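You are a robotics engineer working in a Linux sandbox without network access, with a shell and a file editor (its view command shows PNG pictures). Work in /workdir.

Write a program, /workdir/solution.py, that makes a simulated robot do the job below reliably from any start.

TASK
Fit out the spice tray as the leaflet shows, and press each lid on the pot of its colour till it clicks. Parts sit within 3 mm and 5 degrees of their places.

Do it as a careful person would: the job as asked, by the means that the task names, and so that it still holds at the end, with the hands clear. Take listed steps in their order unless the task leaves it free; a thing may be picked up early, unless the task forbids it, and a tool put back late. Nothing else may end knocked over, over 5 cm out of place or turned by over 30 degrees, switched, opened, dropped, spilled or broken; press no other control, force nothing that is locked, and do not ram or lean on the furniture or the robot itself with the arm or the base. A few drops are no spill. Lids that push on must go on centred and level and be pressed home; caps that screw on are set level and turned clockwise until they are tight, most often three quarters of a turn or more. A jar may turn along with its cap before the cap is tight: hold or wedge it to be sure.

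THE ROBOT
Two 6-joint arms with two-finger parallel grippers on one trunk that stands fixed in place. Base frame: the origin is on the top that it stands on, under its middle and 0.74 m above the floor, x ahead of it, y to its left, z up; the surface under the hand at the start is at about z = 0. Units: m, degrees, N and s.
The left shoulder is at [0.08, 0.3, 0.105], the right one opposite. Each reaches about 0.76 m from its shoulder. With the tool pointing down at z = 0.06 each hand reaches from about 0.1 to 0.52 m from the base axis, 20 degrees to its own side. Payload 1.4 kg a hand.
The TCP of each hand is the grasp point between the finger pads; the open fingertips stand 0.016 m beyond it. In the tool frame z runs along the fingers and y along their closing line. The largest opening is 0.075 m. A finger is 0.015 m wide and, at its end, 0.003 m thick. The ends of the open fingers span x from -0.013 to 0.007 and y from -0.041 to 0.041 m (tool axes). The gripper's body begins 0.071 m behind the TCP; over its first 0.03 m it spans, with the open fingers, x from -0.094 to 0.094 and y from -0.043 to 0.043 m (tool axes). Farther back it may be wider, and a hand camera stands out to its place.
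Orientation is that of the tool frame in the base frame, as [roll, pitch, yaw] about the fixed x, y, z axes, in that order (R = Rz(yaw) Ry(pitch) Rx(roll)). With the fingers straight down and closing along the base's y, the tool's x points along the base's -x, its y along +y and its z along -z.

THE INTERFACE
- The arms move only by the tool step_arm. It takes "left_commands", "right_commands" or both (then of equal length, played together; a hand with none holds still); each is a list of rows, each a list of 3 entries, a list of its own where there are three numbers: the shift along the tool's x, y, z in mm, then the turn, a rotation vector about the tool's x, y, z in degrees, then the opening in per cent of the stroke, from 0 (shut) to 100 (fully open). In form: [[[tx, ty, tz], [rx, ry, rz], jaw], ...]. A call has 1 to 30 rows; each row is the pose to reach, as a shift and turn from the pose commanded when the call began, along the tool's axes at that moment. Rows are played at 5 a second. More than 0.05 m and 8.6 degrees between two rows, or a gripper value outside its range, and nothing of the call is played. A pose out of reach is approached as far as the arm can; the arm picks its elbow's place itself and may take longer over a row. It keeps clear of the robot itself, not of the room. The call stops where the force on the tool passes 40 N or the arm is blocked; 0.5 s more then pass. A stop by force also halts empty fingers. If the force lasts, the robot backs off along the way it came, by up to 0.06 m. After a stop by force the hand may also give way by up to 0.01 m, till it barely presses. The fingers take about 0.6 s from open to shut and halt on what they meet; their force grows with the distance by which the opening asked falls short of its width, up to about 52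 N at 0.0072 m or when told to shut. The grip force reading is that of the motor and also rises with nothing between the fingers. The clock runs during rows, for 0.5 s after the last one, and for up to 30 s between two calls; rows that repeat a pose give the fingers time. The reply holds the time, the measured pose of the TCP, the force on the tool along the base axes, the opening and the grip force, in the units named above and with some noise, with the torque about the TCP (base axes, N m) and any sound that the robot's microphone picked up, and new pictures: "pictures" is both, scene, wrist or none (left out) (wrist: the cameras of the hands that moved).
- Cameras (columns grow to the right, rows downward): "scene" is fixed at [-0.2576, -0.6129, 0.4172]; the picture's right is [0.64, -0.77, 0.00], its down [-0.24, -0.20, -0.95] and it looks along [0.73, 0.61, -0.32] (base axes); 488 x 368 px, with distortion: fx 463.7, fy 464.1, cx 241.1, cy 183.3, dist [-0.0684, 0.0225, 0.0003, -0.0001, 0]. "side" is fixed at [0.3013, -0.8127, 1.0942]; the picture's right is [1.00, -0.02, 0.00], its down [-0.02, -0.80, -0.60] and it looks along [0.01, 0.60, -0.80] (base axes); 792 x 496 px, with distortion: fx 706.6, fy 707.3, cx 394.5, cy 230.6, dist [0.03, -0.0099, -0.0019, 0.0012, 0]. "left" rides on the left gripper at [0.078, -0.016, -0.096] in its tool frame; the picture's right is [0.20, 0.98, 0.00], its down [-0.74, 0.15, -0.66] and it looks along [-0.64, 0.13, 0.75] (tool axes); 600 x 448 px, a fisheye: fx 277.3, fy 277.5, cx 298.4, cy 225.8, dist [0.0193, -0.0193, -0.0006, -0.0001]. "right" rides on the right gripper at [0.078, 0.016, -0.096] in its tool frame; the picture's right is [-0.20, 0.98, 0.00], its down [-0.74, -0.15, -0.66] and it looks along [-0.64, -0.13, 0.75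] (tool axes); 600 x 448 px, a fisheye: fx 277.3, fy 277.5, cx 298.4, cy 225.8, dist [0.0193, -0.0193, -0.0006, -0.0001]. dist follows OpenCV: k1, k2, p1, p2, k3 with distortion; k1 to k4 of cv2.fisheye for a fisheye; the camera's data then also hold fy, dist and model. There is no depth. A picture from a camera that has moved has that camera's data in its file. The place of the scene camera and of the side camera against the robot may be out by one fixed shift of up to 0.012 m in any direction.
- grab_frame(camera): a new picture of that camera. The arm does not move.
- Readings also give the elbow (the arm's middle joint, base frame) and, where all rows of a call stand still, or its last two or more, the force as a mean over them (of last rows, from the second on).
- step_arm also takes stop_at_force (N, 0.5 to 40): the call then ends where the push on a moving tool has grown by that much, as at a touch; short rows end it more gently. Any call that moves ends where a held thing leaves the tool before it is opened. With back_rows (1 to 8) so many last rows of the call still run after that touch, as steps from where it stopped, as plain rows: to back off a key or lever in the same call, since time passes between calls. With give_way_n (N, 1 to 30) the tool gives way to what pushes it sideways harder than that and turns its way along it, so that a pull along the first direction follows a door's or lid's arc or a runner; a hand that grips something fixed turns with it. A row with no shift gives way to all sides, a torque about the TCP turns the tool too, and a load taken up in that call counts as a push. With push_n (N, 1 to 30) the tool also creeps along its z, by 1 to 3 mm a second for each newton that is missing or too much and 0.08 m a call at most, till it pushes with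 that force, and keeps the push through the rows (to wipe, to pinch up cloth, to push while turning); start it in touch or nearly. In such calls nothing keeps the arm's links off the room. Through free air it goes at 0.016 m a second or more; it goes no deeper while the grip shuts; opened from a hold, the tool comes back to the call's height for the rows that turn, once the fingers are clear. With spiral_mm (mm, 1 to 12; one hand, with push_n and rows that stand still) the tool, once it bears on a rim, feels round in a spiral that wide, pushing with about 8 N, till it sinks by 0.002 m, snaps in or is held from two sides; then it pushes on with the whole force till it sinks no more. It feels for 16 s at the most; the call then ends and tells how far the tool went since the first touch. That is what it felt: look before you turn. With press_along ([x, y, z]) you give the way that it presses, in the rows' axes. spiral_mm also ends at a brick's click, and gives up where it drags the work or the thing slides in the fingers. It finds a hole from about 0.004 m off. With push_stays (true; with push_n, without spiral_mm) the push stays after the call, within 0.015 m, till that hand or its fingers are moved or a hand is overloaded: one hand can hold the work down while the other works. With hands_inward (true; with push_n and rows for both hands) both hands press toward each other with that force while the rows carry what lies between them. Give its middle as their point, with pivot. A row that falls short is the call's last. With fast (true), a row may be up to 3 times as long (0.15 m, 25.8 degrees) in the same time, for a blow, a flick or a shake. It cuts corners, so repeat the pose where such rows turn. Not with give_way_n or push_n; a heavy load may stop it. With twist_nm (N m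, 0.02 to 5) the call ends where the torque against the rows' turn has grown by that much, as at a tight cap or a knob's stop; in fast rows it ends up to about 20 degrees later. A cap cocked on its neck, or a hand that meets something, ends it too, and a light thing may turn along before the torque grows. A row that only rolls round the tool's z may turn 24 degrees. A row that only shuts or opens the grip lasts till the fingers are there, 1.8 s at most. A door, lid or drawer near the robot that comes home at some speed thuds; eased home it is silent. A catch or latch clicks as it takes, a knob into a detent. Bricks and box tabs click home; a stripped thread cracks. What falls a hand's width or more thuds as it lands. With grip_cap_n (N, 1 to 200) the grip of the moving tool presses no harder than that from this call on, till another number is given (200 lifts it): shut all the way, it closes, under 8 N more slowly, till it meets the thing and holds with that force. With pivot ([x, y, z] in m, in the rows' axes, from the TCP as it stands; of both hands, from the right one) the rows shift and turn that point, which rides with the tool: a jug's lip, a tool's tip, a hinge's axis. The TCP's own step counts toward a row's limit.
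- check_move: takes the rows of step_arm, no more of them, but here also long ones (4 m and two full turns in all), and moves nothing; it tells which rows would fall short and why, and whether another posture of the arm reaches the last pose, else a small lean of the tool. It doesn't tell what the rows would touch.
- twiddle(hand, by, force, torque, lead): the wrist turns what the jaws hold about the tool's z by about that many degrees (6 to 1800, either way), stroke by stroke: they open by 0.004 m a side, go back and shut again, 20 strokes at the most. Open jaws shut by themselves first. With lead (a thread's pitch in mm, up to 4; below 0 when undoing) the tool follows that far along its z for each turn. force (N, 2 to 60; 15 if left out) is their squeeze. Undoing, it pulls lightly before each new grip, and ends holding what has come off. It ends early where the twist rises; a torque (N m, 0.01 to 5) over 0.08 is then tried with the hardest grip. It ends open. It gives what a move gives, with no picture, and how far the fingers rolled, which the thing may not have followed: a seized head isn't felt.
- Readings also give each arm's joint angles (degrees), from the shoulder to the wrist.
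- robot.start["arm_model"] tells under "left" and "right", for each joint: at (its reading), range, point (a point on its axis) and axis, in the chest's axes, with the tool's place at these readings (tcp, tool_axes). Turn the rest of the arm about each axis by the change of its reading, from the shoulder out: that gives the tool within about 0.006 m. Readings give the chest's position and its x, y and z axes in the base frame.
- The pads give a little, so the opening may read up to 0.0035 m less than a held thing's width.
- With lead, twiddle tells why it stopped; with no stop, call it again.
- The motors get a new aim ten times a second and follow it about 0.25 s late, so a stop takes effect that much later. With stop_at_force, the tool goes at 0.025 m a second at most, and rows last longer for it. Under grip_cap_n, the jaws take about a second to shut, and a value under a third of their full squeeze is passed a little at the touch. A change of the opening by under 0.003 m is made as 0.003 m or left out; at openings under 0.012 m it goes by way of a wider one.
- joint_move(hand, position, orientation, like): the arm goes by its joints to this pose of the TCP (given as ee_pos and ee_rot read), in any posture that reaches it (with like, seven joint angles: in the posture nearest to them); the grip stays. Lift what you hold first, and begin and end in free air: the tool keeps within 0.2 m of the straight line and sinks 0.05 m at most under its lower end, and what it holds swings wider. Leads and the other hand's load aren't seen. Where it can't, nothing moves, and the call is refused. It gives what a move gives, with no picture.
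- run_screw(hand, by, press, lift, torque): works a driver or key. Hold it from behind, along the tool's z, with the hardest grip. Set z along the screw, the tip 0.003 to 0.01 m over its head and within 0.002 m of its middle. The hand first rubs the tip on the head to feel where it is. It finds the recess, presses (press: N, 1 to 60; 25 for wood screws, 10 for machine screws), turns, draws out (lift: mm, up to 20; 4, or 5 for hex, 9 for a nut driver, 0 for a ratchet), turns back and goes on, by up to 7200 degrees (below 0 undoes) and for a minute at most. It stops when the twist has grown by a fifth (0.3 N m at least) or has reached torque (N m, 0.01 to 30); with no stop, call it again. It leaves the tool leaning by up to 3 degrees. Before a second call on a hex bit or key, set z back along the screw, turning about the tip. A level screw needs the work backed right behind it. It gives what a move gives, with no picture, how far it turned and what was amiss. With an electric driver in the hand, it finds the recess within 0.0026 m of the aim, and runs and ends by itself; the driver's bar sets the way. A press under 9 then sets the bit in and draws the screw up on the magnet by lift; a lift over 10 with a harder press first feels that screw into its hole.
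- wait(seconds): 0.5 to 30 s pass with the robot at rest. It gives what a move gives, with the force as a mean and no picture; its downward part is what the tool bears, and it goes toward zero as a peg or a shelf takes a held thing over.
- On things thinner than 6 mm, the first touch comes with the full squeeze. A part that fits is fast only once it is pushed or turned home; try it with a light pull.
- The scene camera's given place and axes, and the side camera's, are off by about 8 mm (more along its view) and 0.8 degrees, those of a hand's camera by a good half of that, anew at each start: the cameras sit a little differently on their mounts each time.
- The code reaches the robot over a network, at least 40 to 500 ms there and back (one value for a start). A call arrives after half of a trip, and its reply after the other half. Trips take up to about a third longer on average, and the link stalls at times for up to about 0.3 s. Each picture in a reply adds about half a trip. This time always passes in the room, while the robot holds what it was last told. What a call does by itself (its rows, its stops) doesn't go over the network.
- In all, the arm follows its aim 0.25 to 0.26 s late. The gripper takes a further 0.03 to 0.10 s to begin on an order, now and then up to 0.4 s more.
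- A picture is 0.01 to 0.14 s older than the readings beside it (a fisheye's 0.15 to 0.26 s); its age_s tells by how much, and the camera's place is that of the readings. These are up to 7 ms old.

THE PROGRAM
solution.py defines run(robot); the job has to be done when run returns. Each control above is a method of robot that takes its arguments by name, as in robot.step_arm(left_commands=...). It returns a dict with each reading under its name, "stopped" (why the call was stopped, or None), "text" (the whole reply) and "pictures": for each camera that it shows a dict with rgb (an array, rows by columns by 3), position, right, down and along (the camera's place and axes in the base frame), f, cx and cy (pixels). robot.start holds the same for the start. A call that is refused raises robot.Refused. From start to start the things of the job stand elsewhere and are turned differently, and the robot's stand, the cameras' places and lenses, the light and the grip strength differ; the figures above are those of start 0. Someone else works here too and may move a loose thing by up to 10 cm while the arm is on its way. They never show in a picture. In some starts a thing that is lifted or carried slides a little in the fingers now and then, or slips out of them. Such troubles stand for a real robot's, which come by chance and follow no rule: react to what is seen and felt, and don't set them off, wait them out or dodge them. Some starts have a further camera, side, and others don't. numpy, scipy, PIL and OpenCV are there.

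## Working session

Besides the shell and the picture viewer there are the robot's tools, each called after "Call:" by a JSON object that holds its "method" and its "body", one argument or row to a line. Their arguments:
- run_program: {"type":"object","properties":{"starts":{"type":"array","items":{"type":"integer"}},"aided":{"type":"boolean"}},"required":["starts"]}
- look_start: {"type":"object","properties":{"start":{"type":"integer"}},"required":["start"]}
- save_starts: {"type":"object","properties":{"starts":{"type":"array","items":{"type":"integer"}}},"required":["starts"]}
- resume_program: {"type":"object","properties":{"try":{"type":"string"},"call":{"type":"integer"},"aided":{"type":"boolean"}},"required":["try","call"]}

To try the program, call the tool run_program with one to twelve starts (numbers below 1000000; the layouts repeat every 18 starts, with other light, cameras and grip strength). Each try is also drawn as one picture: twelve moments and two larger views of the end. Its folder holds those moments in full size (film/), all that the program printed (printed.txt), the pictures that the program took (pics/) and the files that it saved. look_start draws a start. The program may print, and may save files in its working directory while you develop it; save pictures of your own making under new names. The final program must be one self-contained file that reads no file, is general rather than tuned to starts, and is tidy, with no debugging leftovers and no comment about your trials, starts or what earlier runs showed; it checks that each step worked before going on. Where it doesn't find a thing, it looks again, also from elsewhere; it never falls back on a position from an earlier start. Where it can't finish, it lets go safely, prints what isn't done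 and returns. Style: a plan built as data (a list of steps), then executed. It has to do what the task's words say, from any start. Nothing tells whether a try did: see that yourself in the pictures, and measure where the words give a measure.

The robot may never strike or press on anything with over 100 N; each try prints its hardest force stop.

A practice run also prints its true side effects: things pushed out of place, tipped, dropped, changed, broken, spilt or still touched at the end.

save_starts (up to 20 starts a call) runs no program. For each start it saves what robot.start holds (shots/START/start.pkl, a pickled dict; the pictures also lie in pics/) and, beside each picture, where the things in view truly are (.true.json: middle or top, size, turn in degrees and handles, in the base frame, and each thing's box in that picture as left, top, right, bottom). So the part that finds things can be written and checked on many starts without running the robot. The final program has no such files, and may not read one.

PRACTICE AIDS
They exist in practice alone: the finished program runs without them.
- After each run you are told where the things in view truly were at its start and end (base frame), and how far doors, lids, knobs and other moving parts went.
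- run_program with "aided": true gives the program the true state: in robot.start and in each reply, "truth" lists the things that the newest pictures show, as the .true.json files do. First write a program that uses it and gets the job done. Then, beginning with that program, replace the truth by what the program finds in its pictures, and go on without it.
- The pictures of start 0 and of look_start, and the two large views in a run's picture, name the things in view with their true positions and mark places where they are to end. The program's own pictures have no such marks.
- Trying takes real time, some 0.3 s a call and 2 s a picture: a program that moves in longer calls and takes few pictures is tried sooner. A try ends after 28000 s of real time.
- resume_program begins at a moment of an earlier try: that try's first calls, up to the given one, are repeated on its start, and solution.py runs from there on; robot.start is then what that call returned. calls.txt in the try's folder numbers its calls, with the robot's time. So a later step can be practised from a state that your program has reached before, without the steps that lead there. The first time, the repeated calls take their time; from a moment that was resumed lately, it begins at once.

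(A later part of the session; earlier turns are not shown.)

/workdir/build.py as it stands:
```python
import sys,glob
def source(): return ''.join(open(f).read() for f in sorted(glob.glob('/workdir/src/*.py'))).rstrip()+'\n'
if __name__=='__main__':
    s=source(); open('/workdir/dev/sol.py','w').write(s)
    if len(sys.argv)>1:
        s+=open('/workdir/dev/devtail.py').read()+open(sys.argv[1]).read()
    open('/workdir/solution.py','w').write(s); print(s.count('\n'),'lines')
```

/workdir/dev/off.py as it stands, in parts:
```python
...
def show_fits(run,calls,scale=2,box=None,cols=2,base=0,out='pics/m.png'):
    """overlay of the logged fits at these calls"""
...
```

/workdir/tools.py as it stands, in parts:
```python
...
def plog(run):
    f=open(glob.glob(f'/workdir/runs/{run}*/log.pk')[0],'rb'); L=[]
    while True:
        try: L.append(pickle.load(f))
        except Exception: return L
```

```bash
cd /workdir; for s in 200 201 203 206; do echo == $s; awk '/DROP/{f=1} f' runs/041_start$s/dev.txt | grep -v ' tray \|stock .*\(pot\|lid\)\|CORNERS\|measure\|witness' | cut -c1-140 | head -$([ $s = 201 ] && echo 36 || echo 22); done
```

```text
== 200
[28 t106] DROP long divider 10 [413.33 108.53  91.08]
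[30 t108] SETBACK test drop
[39 t128] find long divider [427. 110.  13.] tilt 11 [0.22]
[48 t159] stock short divider [390. 214.  32.] tilt 1 [0.67]
[48 t159] stock short divider [474. 215.  32.] tilt 1 [0.6]
[48 t159] stock long divider [427. 110.  13.] tilt 11 [0.27]
[52 t196] find long divider [413. 107.  22.] tilt 93 [0.25]
[61 t226] stock short divider [390. 213.  32.] tilt 1 [0.64]
[61 t226] stock short divider [475. 215.  32.] tilt 1 [0.58]
[61 t226] stock long divider [408. 124.  38.] tilt 9 [0.42]
[65 t263] find long divider [425. 109.  14.] tilt 11 [0.25]
[74 t293] stock short divider [389. 213.  32.] tilt 0 [0.66]
[74 t293] stock short divider [474. 215.  32.] tilt 1 [0.63]
[74 t293] stock long divider [411. 112.  35.] tilt 14 [0.42]
[74 t293] SETBACK the long divider is not in sight
[82 t335] find long divider [412. 110.  23.] tilt 93 [0.24]
[91 t366] stock short divider [390. 214.  31.] tilt 1 [0.69]
[91 t366] stock short divider [475. 215.  31.] tilt 0 [0.63]
[91 t366] stock long divider [412. 106.  27.] tilt 80 [0.26]
[95 t403] find long divider [412. 106.  25.] tilt 88 [0.24]
[104 t434] stock short divider [390. 213.  31.] tilt 1 [0.68]
[104 t434] stock short divider [476. 214.  31.] tilt 1 [0.59]
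== 201
[27 t110] DROP long divider 8 [457.4  245.37  88.74]
[29 t112] SETBACK test drop
[38 t128] find long divider [441. 235.  28.] tilt 85 [0.73]
[38 t128] plan long divider None
[40 t0] detour long divider ('left', np.float64(33.3), 0.028, 0.044)
[41 t132] confirm long divider l moved [-0.8 -1.5 -0.6  1.   0.3 -0.1] z 26.5 tilt 84.2 [0.94 0.7 ]
[42 t134] confirm long divider l moved [-0.1 -1.2  0.3  0.5  3.6  0.4] z 26.0 tilt 80.8 [0.93 0.71]
[44 t137] press 3 [ 0.   1.  -0.2] False [-4.51  0.27  6.62  0.79 -1.03  0.13]
[45 t138] grasp miss [ 4.39 -0.   -6.69 -0.    1.03 -0.  ] width 0.0266 57.1
[46 t140] load long divider l moved [ 0.7 -0.   1.7 -0.   2.5  0. ] z 55.0 tilt 79.5 [0.8]
[46 t140] handover 2.365465878561862 [180. -60. 140.]
[47 t144] load long divider l moved [ 1.1 -0.   0.6 -0.   0.7 -0. ] z 139.8 tilt 56.6 [0.71]
[53 t156] grasp miss [ 0.56  0.   -0.87  0.    0.03  0.  ] width 0.003 56.8
[56 t161] load long divider r moved [-2.2  0.   1.7  0.  -1.1  0. ] z 156.9 tilt 55.7 [0.91]
[56 t161] put inf
[56 t161] aside 0.7905897918564444 [190.  45.   0.] 8.537736462515939e-07
[58 t170] load long divider r moved [-0. -0. -0. -0.  0. -0.] z 39.1 tilt 0.6 [0.95]
[62 t175] SETBACK the long divider is not held as it has to be
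[69 t0] plan long divider ('left', np.float64(0.7))
[70 t190] confirm long divider l moved [-1.5 -6.3  0.1 -0.2 -0.2 -0.2] z 2.8 tilt 0.5 [0.73 0.4 ]
[71 t192] confirm long divider l moved [-0.8 -0.8 -0.4 -0.2 -0.1 -0.1] z 2.5 tilt 0.6 [0.7 0.4]
[73 t196] grasp miss [ 0.38  0.    0.11 -0.   -0.02  0.  ] width 0.003 57.3
[74 t197] load long divider l moved [-0.8 -0.   0.4  0.  -1.1 -0. ] z 34.8 tilt 0.7 [0.83]
[74 t197] put 0.3194941143385724
[75 t203] load long divider l moved [ 0.7 -0.   0.1  0.   0.7 -0. ] z 51.8 tilt 0.7 [0.98]
[78 t0] load long divider l moved [-0.4  0.1 -0.3  0.  -1.2  0. ] z 53.1 tilt 5.5 [0.71]
[81 t0] load long divider l moved [ 0. -0.  0. -0. -0.  0.] z 40.1 tilt 7.8 [0.73]
[83 t0] load long divider l moved [ 0.4 -0.1 -0.7  0.   0.6 -0.1] z 40.3 tilt 8.6 [0.8]
[85 t0] load long divider l moved [-0.  -0.  -0.2 -0.   0.  -0. ] z 32.9 tilt 5.9 [0.84]
[87 t0] load long divider l moved [-0.1 -0.  -0.2  0.   0.   0. ] z 27.5 tilt 4.6 [0.84]
[89 t0] load long divider l moved [-0.  0.  0. -0.  0.  0.] z 27.0 tilt 4.4 [0.86]
[91 t231] press 2 [-0.6  0.   2.8] False [-0.32 -0.5  -0.56  0.03  0.19  0.02]
[93 t0] load long divider l moved [-0.   0.1 -0.  -0.  -0.   0. ] z 9.0 tilt 0.3 [0.83]
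[96 t237] checkpoint s1
[97 t0] HEIGHTS [0.85 0.96] 0.91071403
[97 t0] checkpoint s2
== 203
[27 t117] DROP long divider 7 [421.03 257.74  87.22]
[29 t120] SETBACK test drop
[38 t141] find long divider [413. 263.  26.] tilt 74 [0.67]
[38 t141] plan long divider None
[40 t0] detour long divider ('left', np.float64(39.0), 0.028, 0.044)
[41 t149] confirm long divider l moved [ 0.5 -0.1 -1.6  0.7 -6.3 -0.2] z 19.2 tilt 68.0 [0.9 0.7]
[42 t151] confirm long divider l moved [ 0.  -1.   0.4 -0.8  2.5 -0. ] z 20.2 tilt 70.6 [0.87 0.7 ]
[44 t155] press 3 [-1.   0.7  2.1] False [-0.58  2.99  0.33 -0.49 -0.46 -0.14]
[45 t156] grasp miss [ 0.58  0.   -0.36  0.    0.46  0.  ] width 0.0 46.3
[46 t158] SETBACK the fingers missed the long divider
[53 t174] find long divider [411. 263.  25.] tilt 75 [0.78]
[53 t174] plan long divider None
[55 t0] detour long divider ('left', np.float64(41.1), 0.028, 0.044)
[56 t178] confirm long divider l moved [ 0.9 -1.7  0.2  0.1 -5.8 -0.2] z 20.2 tilt 68.8 [0.88 0.61]
[57 t180] confirm long divider l moved [-0.1  0.5  1.3  0.4 -2.   0.4] z 21.1 tilt 66.8 [0.89 0.7 ]
[60 t185] press 3 [-0.4  0.9  3.9] False [-1.31  0.1  -0.57 -0.55 -0.09  0.01]
[61 t187] grasp miss [ 1.31  0.    0.57  0.    0.09 -0.  ] width 0.0 43.0
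[62 t188] SETBACK the fingers missed the long divider
[69 t207] find long divider [413. 264.  26.] tilt 74 [0.76]
[69 t207] plan long divider None
[71 t0] detour long divider ('left', np.float64(42.4), 0.028, 0.044)
[72 t211] confirm long divider l moved [ 1.1 -0.9  2.   0.8 -5.6 -0. ] z 22.4 tilt 68.6 [0.93 0.68]
== 206
[58 t172] DROP short divider 9 [410.78 127.52  92.05]
[60 t174] SETBACK test drop
[69 t192] find short divider [407. 123.  30.] tilt 109 [0.73]
[69 t192] plan short divider None
[71 t0] detour short divider ('left', np.float64(34.2), 0.028, 0.044)
[72 t199] confirm short divider l moved [ 2.5  1.8 -3.8 -2.9 -7.1 -0.3] z 32.1 tilt 117.0 [0.95 0.76]
[73 t201] confirm short divider l moved [ 0.6 -0.5 -0.2  0.1 -0.4 -0.1] z 31.9 tilt 117.4 [0.92 0.78]
[74 t202] SETBACK the hand does not get to the short divider
[78 t208] plan short divider None
[80 t0] detour short divider ('left', np.float64(38.2), 0.028, 0.036)
[81 t215] confirm short divider l moved [-1.6 -3.   1.1  0.  -0.9  0.6] z 33.2 tilt 118.2 [0.96 0.83]
[82 t216] confirm short divider l moved [ 0.1 -0.4  0.1  0.1  0.2  0.1] z 33.3 tilt 118.0 [0.86 0.73]
[83 t218] SETBACK the hand does not get to the short divider
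[87 t223] plan short divider None
[89 t0] detour short divider ('left', np.float64(37.9), 0.028, 0.036)
[90 t226] confirm short divider l moved [ 0.6  0.6  1.1 -0.4 -0.1 -0.6] z 34.4 tilt 118.2 [0.92 0.73]
[91 t227] confirm short divider l moved [ 0.1  0.8 -0.3 -0.1  0.1  0.3] z 34.1 tilt 118.2 [0.87 0.69]
[96 t233] press 3 [ 1.2 -1.3  4.7] False [-0.27 -0.32  0.76 -0.17 -0.29  0.07]
[97 t235] grasp miss [ 0.27  0.   -0.76  0.    0.29 -0.  ] width 0.0 38.8
[98 t236] SETBACK the fingers missed the short divider
[98 t236] GAVEUP short divider
```

```bash
cd /workdir; cat > /tmp/a.py <<'E'
import sys; sys.path.insert(0,"/workdir/dev")
from off import *
ims=[]
L=plog('041_start200')
row=[L[n][2]['pictures']['left']['rgb'] for n in (36,38,39) if 'left' in (L[n][2].get('pictures') or {})]
print([n for n in range(30,41) if (L[n][2].get('pictures') or {})], [ (t['name'],t['centre'],t.get('tilt'),t['yaw']) for t in L[39][2]['truth'] if t['name']=='long divider'])
row=[list(L[n][2]['pictures'].values())[0]['rgb'] for n in range(33,40) if L[n][2].get('pictures')][-3:]
ims.append(np.hstack(row)[...,::-1])
show_fits('041_start203',[41,42,57],scale=1,cols=3,out='pics/m1.png'); ims.append(cv2.imread('pics/m1.png'))
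show_fits('041_start206',[72,73,91],scale=1,cols=3,out='pics/m1.png'); ims.append(cv2.imread('pics/m1.png'))
cv2.imwrite('pics/m.png',cv2.resize(np.vstack(ims),None,fx=.8,fy=.8,interpolation=cv2.INTER_AREA))
for run,n in (('041_start203',42),('041_start206',73)):
    print([ (t['name'],t['centre'],t.get('tilt'),t['yaw']) for t in plog(run)[n][2]['truth'] if 'divider' in t['name']])
E
python /tmp/a.py
```

```text
[34, 36, 37, 38, 39, 40] [('long divider', [0.428, 0.1, 0.028], 49, -82.0)]
[('long divider', [0.427, 0.24, 0.025], 66, -85.0), ('short divider', [0.403, 0.305, 0.032], 0, -90.0), ('short divider', [0.489, 0.305, 0.032], 0, -90.0)]
[('long divider', [0.358, -0.016, 0.022], 0, -6.0), ('short divider', [0.415, 0.124, 0.026], 117, -108.0), ('short divider', [0.489, 0.205, 0.032], 0, -90.0)]
```

View /workdir/pics/m.png

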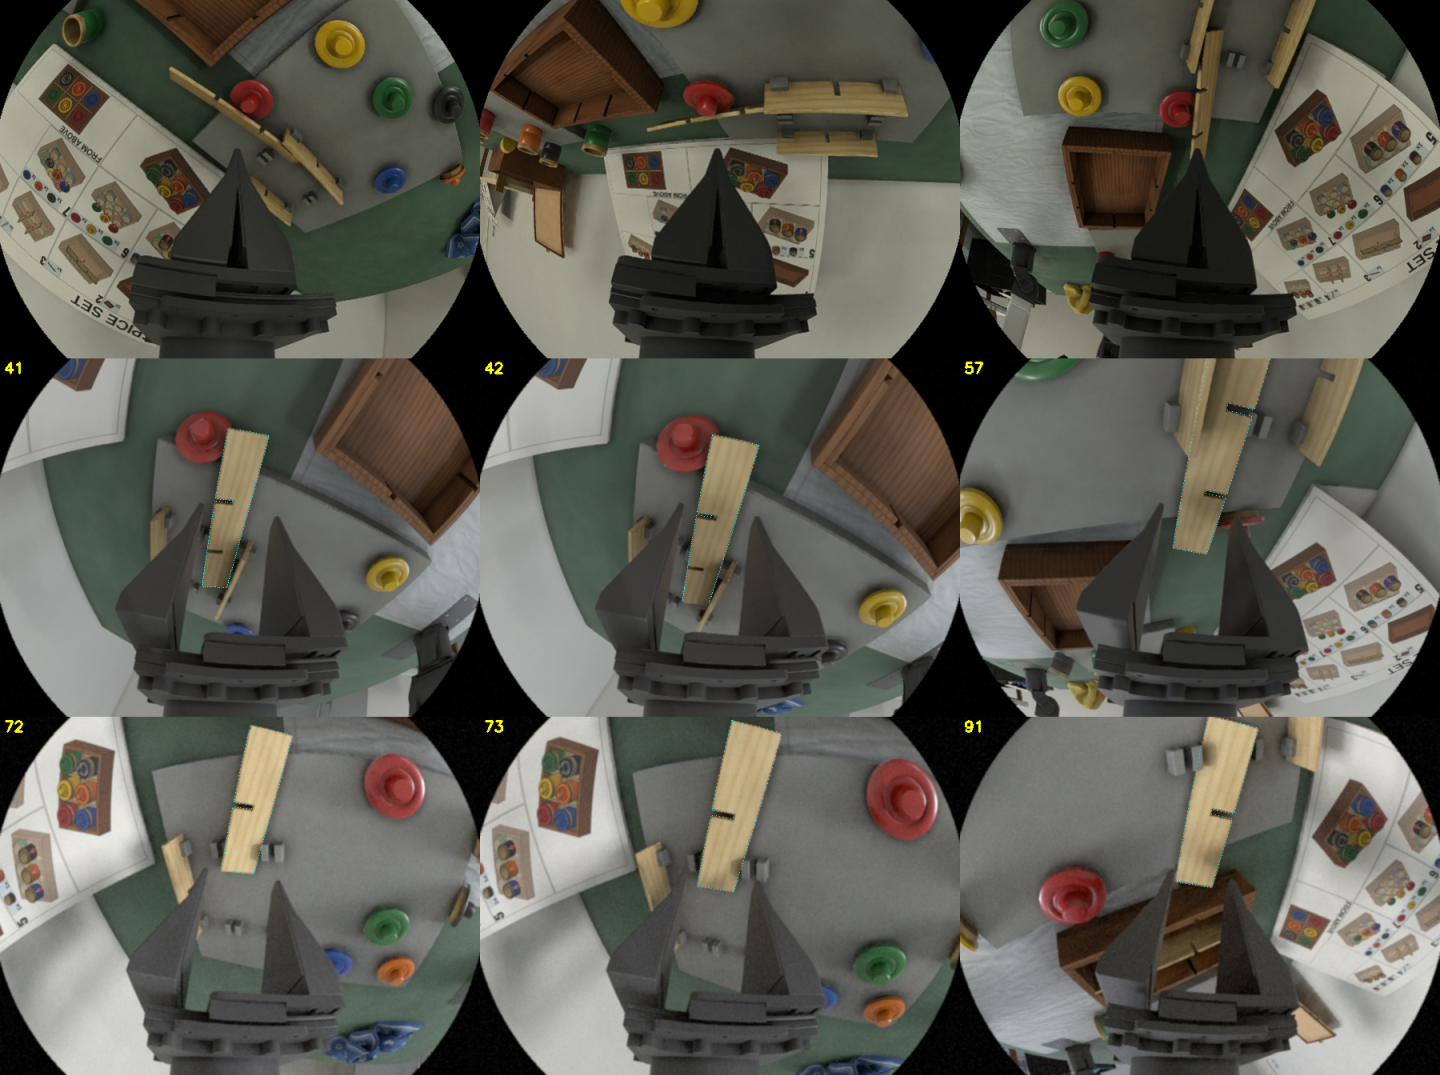

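```bash
cd /workdir && wc -l src/*.py && cat src/a_geometry.py src/b_shapes.py
```

```text
   191 src/a_geometry.py
   243 src/b_shapes.py
   221 src/c_vision.py
   222 src/d_search.py
   222 src/e_arm.py
    51 src/f_calibration.py
   248 src/g_planning.py
   278 src/h_bench.py
   483 src/i_skills.py
    51 src/j_plan.py
  2210 total
"""Fit out the spice tray: dividers, pots and lids, in the order of the leaflet.

The hands' cameras find every part by fitting solid models to the pictures.  Each
camera is calibrated against its own fingertips and each arm against the tray, and
the last centimetres of every move are steered by what the camera shows.
Lengths are in metres and angles in radians unless a name or a comment says otherwise.
"""
from dataclasses import dataclass, replace
from operator import itemgetter

import cv2
import numpy as np
from scipy.optimize import least_squares
from scipy.spatial.transform import Rotation

MM = 1e-3
DEG = np.pi / 180
X, Y, Z = np.eye(3)
score_of = itemgetter(1)


class Setback(Exception):
    """A step did not work out; it may be tried again."""


# ---------------------------------------------------------------- poses
# A pose is a 4 x 4 matrix.  All helpers also take stacks of them.

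def norm(v):
    return np.linalg.norm(v, axis=-1)


def unit(v):
    return v / (norm(v)[..., None] + 1e-12)


def dot(a, b):
    return (a * b).sum(-1)


def square_to(vector, axis):
    """The part of a vector that is square to an axis."""
    return vector - axis * dot(vector, axis)[..., None]


def shift(offset):
    offset = np.asarray(offset, float)
    pose = np.zeros(offset.shape[:-1] + (4, 4)) + np.eye(4)
    pose[..., :3, 3] = offset
    return pose


def turn(axis, angle, centre=(0, 0, 0)):
    """The turn by an angle about the line through a centre."""
    vector = np.asarray(axis) * np.asarray(angle, float)[..., None]
    pose = np.zeros(vector.shape[:-1] + (4, 4)) + np.eye(4)
    matrices = Rotation.from_rotvec(vector.reshape(-1, 3)).as_matrix()
    pose[..., :3, :3] = matrices.reshape(vector.shape + (3,))
    return shift(centre) @ pose @ shift(-np.asarray(centre))


def inverse(pose):
    return np.linalg.inv(pose)


def origin(pose):
    return pose[..., :3, 3]


def rotate(pose, vector):
    return (pose[..., :3, :3] @ np.asarray(vector, float)[..., None])[..., 0]


def carry(pose, points):
    """Points (n x 3) of a pose's frame, in the outer frame."""
    return points @ np.swapaxes(pose[..., :3, :3], -1, -2) + origin(pose)[..., None, :]


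def frame(axes, position):
    pose = shift(position)
    pose[:3, :3] = Rotation.from_matrix(axes).as_matrix()
    return pose


def from_step(step):
    """The pose for a shift and a rotation vector, six numbers in all."""
    return shift(step[:3]) @ turn(step[3:], 1.0)


def to_step(pose):
    return np.r_[origin(pose), Rotation.from_matrix(pose[:3, :3]).as_rotvec()]


def blend(start, end, share):
    """The pose a share of the straight way from start to end."""
    return start @ from_step(share * to_step(inverse(start) @ end))


def distance_between(a, b):
    """How far apart two poses put points that lie a finger's length round their origins."""
    points = 40 * MM * np.r_[np.eye(3), -np.eye(3)]
    return norm(carry(a, points) - carry(b, points)).max(-1)


def angle_about(axis, a, b):
    return np.arctan2(dot(axis, np.cross(a, b)), dot(a, b) - dot(a, axis) * dot(b, axis))


def tilt_of(pose):
    return np.arccos(np.clip(pose[..., 2, 2], -1, 1))


def heading(vector):
    return np.arctan2(vector[..., 1], vector[..., 0])


def grid(*axes):
    """All combinations of the given values, as one flat array for each argument."""
    return [a.ravel() for a in np.meshgrid(*axes, indexing="ij")]


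def along(corners, count=6):
    """Points on the lines from each corner to the next."""
    return np.concatenate(np.linspace(corners[:-1], corners[1:], count))


FINGERS_DOWN = turn(Y, np.pi)


# ---------------------------------------------------------------- kinematics

class Chain:
    """Closed-form kinematics of an arm: a swivel, three parallel hinges and a wrist."""

    def __init__(self, start, side):
        model = start["arm_model"][side]
        chest = frame(np.array(start["chest axes"]).T, start["chest position"])
        used = [i for i, (low, high) in enumerate(model["range"]) if high > low]
        self.rest = np.radians(model["at"])[used]
        self.range = np.radians(model["range"])[used]
        points = carry(chest, np.array(model["point"])[used])
        axes = unit(rotate(chest, np.array(model["axis"])[used]))
        self.tool = chest @ frame(np.array(model["tool_axes"]).T, model["tcp"])
        # The model's figures are rounded: square them up, so that the closed form is exact.
        hinge = unit(square_to(axes[1], axes[0]))
        bend = unit(square_to(axes[4], hinge))
        self.axes = np.array([axes[0], hinge, hinge, hinge, bend, unit(square_to(axes[5], bend))])
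        points[4:] = points[4] + bend * dot(points[5] - points[4], bend)
        self.points = points[0] + square_to(points - points[0], hinge)
        self.base, self.wrist = self.points[0] * [1, 1, 0], self.points[4]
        straight = self.rest[2] - angle_about(self.axes[1], *np.diff(self.points[1:4], axis=0))
        self.range[2, 0] = max(self.range[2, 0], straight + 18 * DEG)

    def link(self, joints, count):
        """How the part of the arm behind so many joints has moved from its rest."""
        pose = np.eye(4)
        for i in range(count):
            pose = pose @ turn(self.axes[i], joints[..., i] - self.rest[i], self.points[i])
        return pose

    def forward(self, joints):
        return self.link(joints, 6) @ self.tool

    def solve(self, pose):
        """The joint angles for a pose; beyond reach, the elbow's are out of range."""
        swivel, hinge, _, _, bend, roll = self.axes
        shoulder, elbow, cuff = self.points[1:4]
        motion = pose @ inverse(self.tool)
        wrist = rotate(motion, self.wrist) + origin(motion)
        first = angle_about(swivel, self.wrist - self.base, wrist - self.base)
        motion = turn(swivel, -first, self.base) @ motion
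        wrist = rotate(motion, self.wrist) + origin(motion)
        pointing = rotate(motion, roll)
        fifth = (np.arcsin(np.clip(dot(pointing, hinge), -1, 1)) - np.arcsin(dot(roll, hinge))
                 ) * np.sign(dot(np.cross(bend, roll), hinge))
        pitch = angle_about(hinge, roll, pointing)
        sixth = angle_about(roll, rotate(inverse(motion), hinge), rotate(turn(bend, -fifth), hinge))
        span = wrist - rotate(turn(hinge, pitch), self.wrist - cuff) - shoulder
        upper, fore = elbow - shoulder, cuff - elbow
        cosine = (norm(span) ** 2 - norm(upper) ** 2 - norm(fore) ** 2) / (
            2 * norm(upper) * norm(fore))
        third = np.arccos(np.clip(cosine, -1, 1)) - angle_about(hinge, upper, fore)
        second = angle_about(hinge, upper + rotate(turn(hinge, third), fore), span)
        fourth = pitch - second - third
        return self.rest + np.stack([first, second, third, fourth, fifth, sixth], -1)

    def margin(self, joints):
        """How far the nearest joint is from its end."""
        return np.minimum(joints - self.range[:, 0], self.range[:, 1] - joints).min(-1)


# ---------------------------------------------------------------- solids
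# Solids are given in mm.  Each tells where rays hit it, where its edges and faces lie
# and how far points are from it.

def spaced(low, high, step):
    """The middles of equal pieces of a range, each about a step long."""
    count = max(1, round((high - low) / step))
    return low + (np.arange(count) + 0.5) * (high - low) / count


class Block:
    def __init__(self, material, *ranges):
        self.material = material
        self.low, self.high = np.sort(ranges).T * MM

    def hit(self, eye, rays):
        """The depth at which each ray enters, and through which kind of face."""
        ends = np.array([self.low - eye, self.high - eye])[:, None] / (rays + 1e-12)
        near, far = ends.min(0), ends.max(0)
        depth = near.max(-1)
        return np.where((depth > 0) & (depth < far.min(-1)), depth, FAR), near.argmax(-1)

    def edges(self, eye, step):
        """Points on the edges, with the edges' directions."""
        for axis in range(3):
            values = list(zip(self.low, self.high))
            values[axis] = spaced(*values[axis], step)
            points = np.stack(grid(*values), -1)
            yield points, np.eye(3)[axis] + 0 * points

    def faces(self, step):
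        """Points on the faces, with normals as long as the areas that they stand for."""
        size = self.high - self.low
        for axis in range(3):
            for level, sign in ((self.low[axis], -1), (self.high[axis], 1)):
                values = [spaced(low, high, step) for low, high in zip(self.low, self.high)]
                values[axis] = [level]
                points = np.stack(grid(*values), -1)
                area = size.prod() / size[axis] / len(points)
                yield points, sign * area * np.eye(3)[axis] + 0 * points

    def distance(self, points):
        beyond = np.maximum(self.low - points, points - self.high)
        return norm(np.maximum(beyond, 0)) + np.minimum(beyond.max(-1), 0)


class Tube:
    """An upright cylinder, maybe hollow.  A blunt upper edge shows only as an outline."""

    def __init__(self, material, radii, heights, blunt=False):
        self.material, self.blunt = material, blunt
        self.inner, self.outer = np.array(radii) * MM
        self.bottom, self.top = np.array(heights) * MM

    def hit(self, eye, rays):
        def crossings(radius):
            square = dot(rays[:, :2], rays[:, :2]) + 1e-12
            middle = -rays[:, :2] @ eye[:2] / square
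            gap = middle ** 2 - (eye[:2] @ eye[:2] - radius ** 2) / square
            half = np.sqrt(abs(gap)) * np.sign(gap)
            return middle - half, middle + half

        caps = (np.array([[self.bottom], [self.top]]) - eye[2]) / (rays[:, 2] + 1e-12)
        wall_in, wall_out = crossings(self.outer)
        bore_in, bore_out = crossings(self.inner)
        depth = np.maximum(caps.min(0), wall_in)
        in_bore = (bore_in < depth) & (depth < bore_out)
        face = np.where(in_bore, 1, np.where(wall_in < depth, 2, 0))
        depth = np.where(in_bore, bore_out, depth)
        return np.where((depth > 0) & (depth < np.minimum(caps.max(0), wall_out)), depth, FAR), face

    @staticmethod
    def circle(radius, step):
        angles = spaced(0, 2 * np.pi, min(step / radius, 0.8))
        return np.stack([np.cos(angles), np.sin(angles), 0 * angles], -1)

    def edges(self, eye, step):
        for radius in filter(None, (self.inner, self.outer)):
            spokes = self.circle(radius, step)
            shown = spokes[spokes @ eye < radius] if self.blunt else spokes
            yield radius * spokes + self.bottom * Z, np.cross(Z, spokes)
            yield radius * shown + self.top * Z, np.cross(Z, shown)
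        if norm(eye[:2]) > self.outer:
            aside = np.arccos(self.outer / norm(eye[:2]))
            angles, heights = grid(heading(eye) + np.array([-aside, aside]),
                                   spaced(self.bottom, self.top, step))
            points = np.stack([self.outer * np.cos(angles), self.outer * np.sin(angles), heights], -1)
            yield points, Z + 0 * points

    def faces(self, step):
        spokes = self.circle(self.outer, step)
        heights = spaced(self.bottom, self.top, step)
        area = 2 * np.pi * self.outer * (self.top - self.bottom) / len(spokes) / len(heights)
        for height in heights:
            yield self.outer * spokes + height * Z, area * spokes
        radii = spaced(self.inner, self.outer, step)
        for radius in radii:
            spokes = self.circle(radius, step)
            area = 2 * np.pi * radius * (self.outer - self.inner) / len(spokes) / len(radii)
            for height, sign in ((self.bottom, -1), (self.top, 1)):
                yield radius * spokes + height * Z, sign * area * Z + 0 * spokes

    def distance(self, points):
        beyond = np.stack([norm(points[..., :2]) - self.outer,
                           np.maximum(self.bottom - points[..., 2], points[..., 2] - self.top)], -1)
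        return norm(np.maximum(beyond, 0)) + np.minimum(beyond.max(-1), 0)


class Thing:
    """A rigid thing.  Its frame lies in the middle of its underside, with z up.

    The solids show it as it is; the hull is a plainer form without hollows.
    """

    def __init__(self, kind, colour, solids, hull, step):
        self.kind, self.colour, self.solids, self.hull = kind, colour, solids, hull
        self.round = isinstance(hull[0], Tube)
        self.name = f"{colour} {kind}" if colour in COLOURS else kind
        self.step = step * MM
        self.pose, self.merit = None, 0.0
        self.placed = kind == "tray"    # whether it is the tray or has its place in it
        self.dropped = False            # whether it has fallen, and so may lie in or on the tray
        self.tried = []         # the tool's poses in attempts to take it, and the cost of a repeat
        self.skin = []
        for solid in hull:
            points, normals = map(np.concatenate, zip(*solid.faces(2.5 * self.step)))
            bare = self.distance(points + 0.2 * MM * unit(normals)) > 0
            self.skin.append((solid.material, points[bare], normals[bare]))
        self.corners = np.concatenate([points for solid in hull
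                                       for points, _ in solid.edges(Z, 2.5 * self.step)])
        self.middle = (self.corners.min(0) + self.corners.max(0)) / 2
        self.radius = norm(self.corners - self.middle).max()

    @property
    def centre(self):
        return origin(self.pose @ shift(self.middle))

    def distance(self, points):
        return np.min([solid.distance(points) for solid in self.hull], 0)

    def lowest(self, poses):
        return carry(poses, self.corners)[..., 2].min(-1)

    def rested(self, poses, level):
        """The poses, raised or lowered till the thing rests on a level."""
        return shift(Z * (level - self.lowest(poses))[..., None]) @ poses

    def cast(self, eye, rays):
        """For rays in the thing's frame: the depth, the material and the kind of face met."""
        depths, faces = map(np.array, zip(*(solid.hit(eye, rays) for solid in self.solids)))
        first, each = depths.argmin(0), np.arange(len(rays))
        materials = np.array([MATERIALS.index(solid.material) for solid in self.solids])
        met = depths[first, each] < FAR
        return depths[first, each], np.where(met, materials[first], 0), faces[first, each] * met


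# ---------------------------------------------------------------- the parts

FAR = 9.0
COLOURS = ("green", "yellow", "red", "black", "orange", "blue")
MATERIALS = ("unknown", "wood", "hollow", "tray", "any wood", "paper", "board", "hand") + COLOURS
BOARD_TOP = 18 * MM
TRAY_FLOOR = 8 * MM
TRAY_TOP = 36 * MM
CELL_PITCH = 56 * MM
POT_HEIGHT = 42 * MM
PLUG_DEPTH = 5 * MM     # how far a closed lid reaches into its pot


def make_tray():
    solids = [Block("tray", (-86, 86), (-58, 58), (1, 8.3))]
    hull = [Block("any wood", (-82, 82), (-54, 54), (0, 36))]
    for s in (-1, 1):
        hull += [Block("tray", (-91, 91), (s * 54, s * 63), (0, 36)),
                 Block("tray", (s * 82, s * 91), (-54, 54), (0, 36))]
        solids += [Block("tray", (-91, 91), (s * 58, s * 63), (1, 36)),
                   Block("tray", (s * 86, s * 91), (-58, 58), (1, 36))]
        solids += [Block("tray", span, (s * 54, s * 58), (8, 36))
                   for span in ((-86, -30.3), (-25.7, 25.7), (30.3, 86))]
        solids += [Block("tray", (s * 82, s * 86), span, (8, 36))
                   for span in ((-54, -2.3), (2.3, 54))]
    return Thing("tray", "tray", solids, hull, 5)


def make_divider(kind):
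    if kind == "long divider":
        half, whole, notched = 85.5, (0, 14), (14, 28)
        spans = ((-half, -30.3), (-25.7, 25.7), (30.3, half))
    else:
        half, whole, notched = 57.5, (14, 28), (0, 14)
        spans = ((-half, -2.3), (2.3, half))
    solids = [Block("wood", (-half, half), (-2, 2), whole)]
    solids += [Block("wood", span, (-2, 2), notched) for span in spans]
    return Thing(kind, "wood", solids, [Block("wood", (-half, half), (-2, 2), (0, 28))], 2.5)


def make_pot(colour):
    rim = Tube("wood", (17.65, 21.8), (35, 42))
    solids = [rim, Tube(colour, (17.8, 21.8), (0.8, 35)), Tube(colour, (0, 17.8), (0.8, 2)),
              Tube("hollow", (17.64, 17.8), (2, 41.99)), Tube("hollow", (0, 17.8), (2, 4))]
    hull = [rim, Tube(colour, (0, 21.8), (0, 35)), Tube("hollow", (0, 17.65), (35, 42))]
    return Thing("pot", colour, solids, hull, 2.5)


def make_lid(colour):
    solids = [Tube("wood", (0, 17.3), (0, 6)), Tube(colour, (0, 22.1), (6, 9.6), blunt=True),
              Tube(colour, (0, 7.2), (9.6, 22.4), blunt=True)]
    return Thing("lid", colour, solids, solids, 2)


def make_board(depth):
    slab = [Block("board", (-depth / 2, depth / 2), (-121, 121), (0, 18))]
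    return Thing("board", "board", slab, slab, 8)


def make_leaflet():
    sheet = [Block("paper", (-210, 210), (-3, 3), (0, 300))]
    return Thing("leaflet", "paper", sheet, sheet, 12)


def make_box():
    """The open wooden box beside the boards; its frame lies in its corner nearest to the trunk."""
    blocks = [Block("any wood", (0, 240), (-360, 0), (0, 90)),
              Block("any wood", (228, 300), (-360, 0), (90, 330))]
    return Thing("box", "any wood", blocks, blocks, 12)


def make_post(position, height):
    """The foot of an arm or of the trunk, with a column up to a height in mm."""
    column = [Tube("hand", (0, 55), (0, 100)), Tube("hand", (0, 30), (100, height))]
    post = Thing("post", "hand", column, column, 10)
    post.pose = shift(position)
    return post


def make_plate(position):
    """The plate on which an arm stands."""
    slab = [Block("hand", (-42, 42), (-106, 106), (0, 10))]
    plate = Thing("plate", "hand", slab, slab, 10)
    plate.pose = shift(position)
    return plate
```

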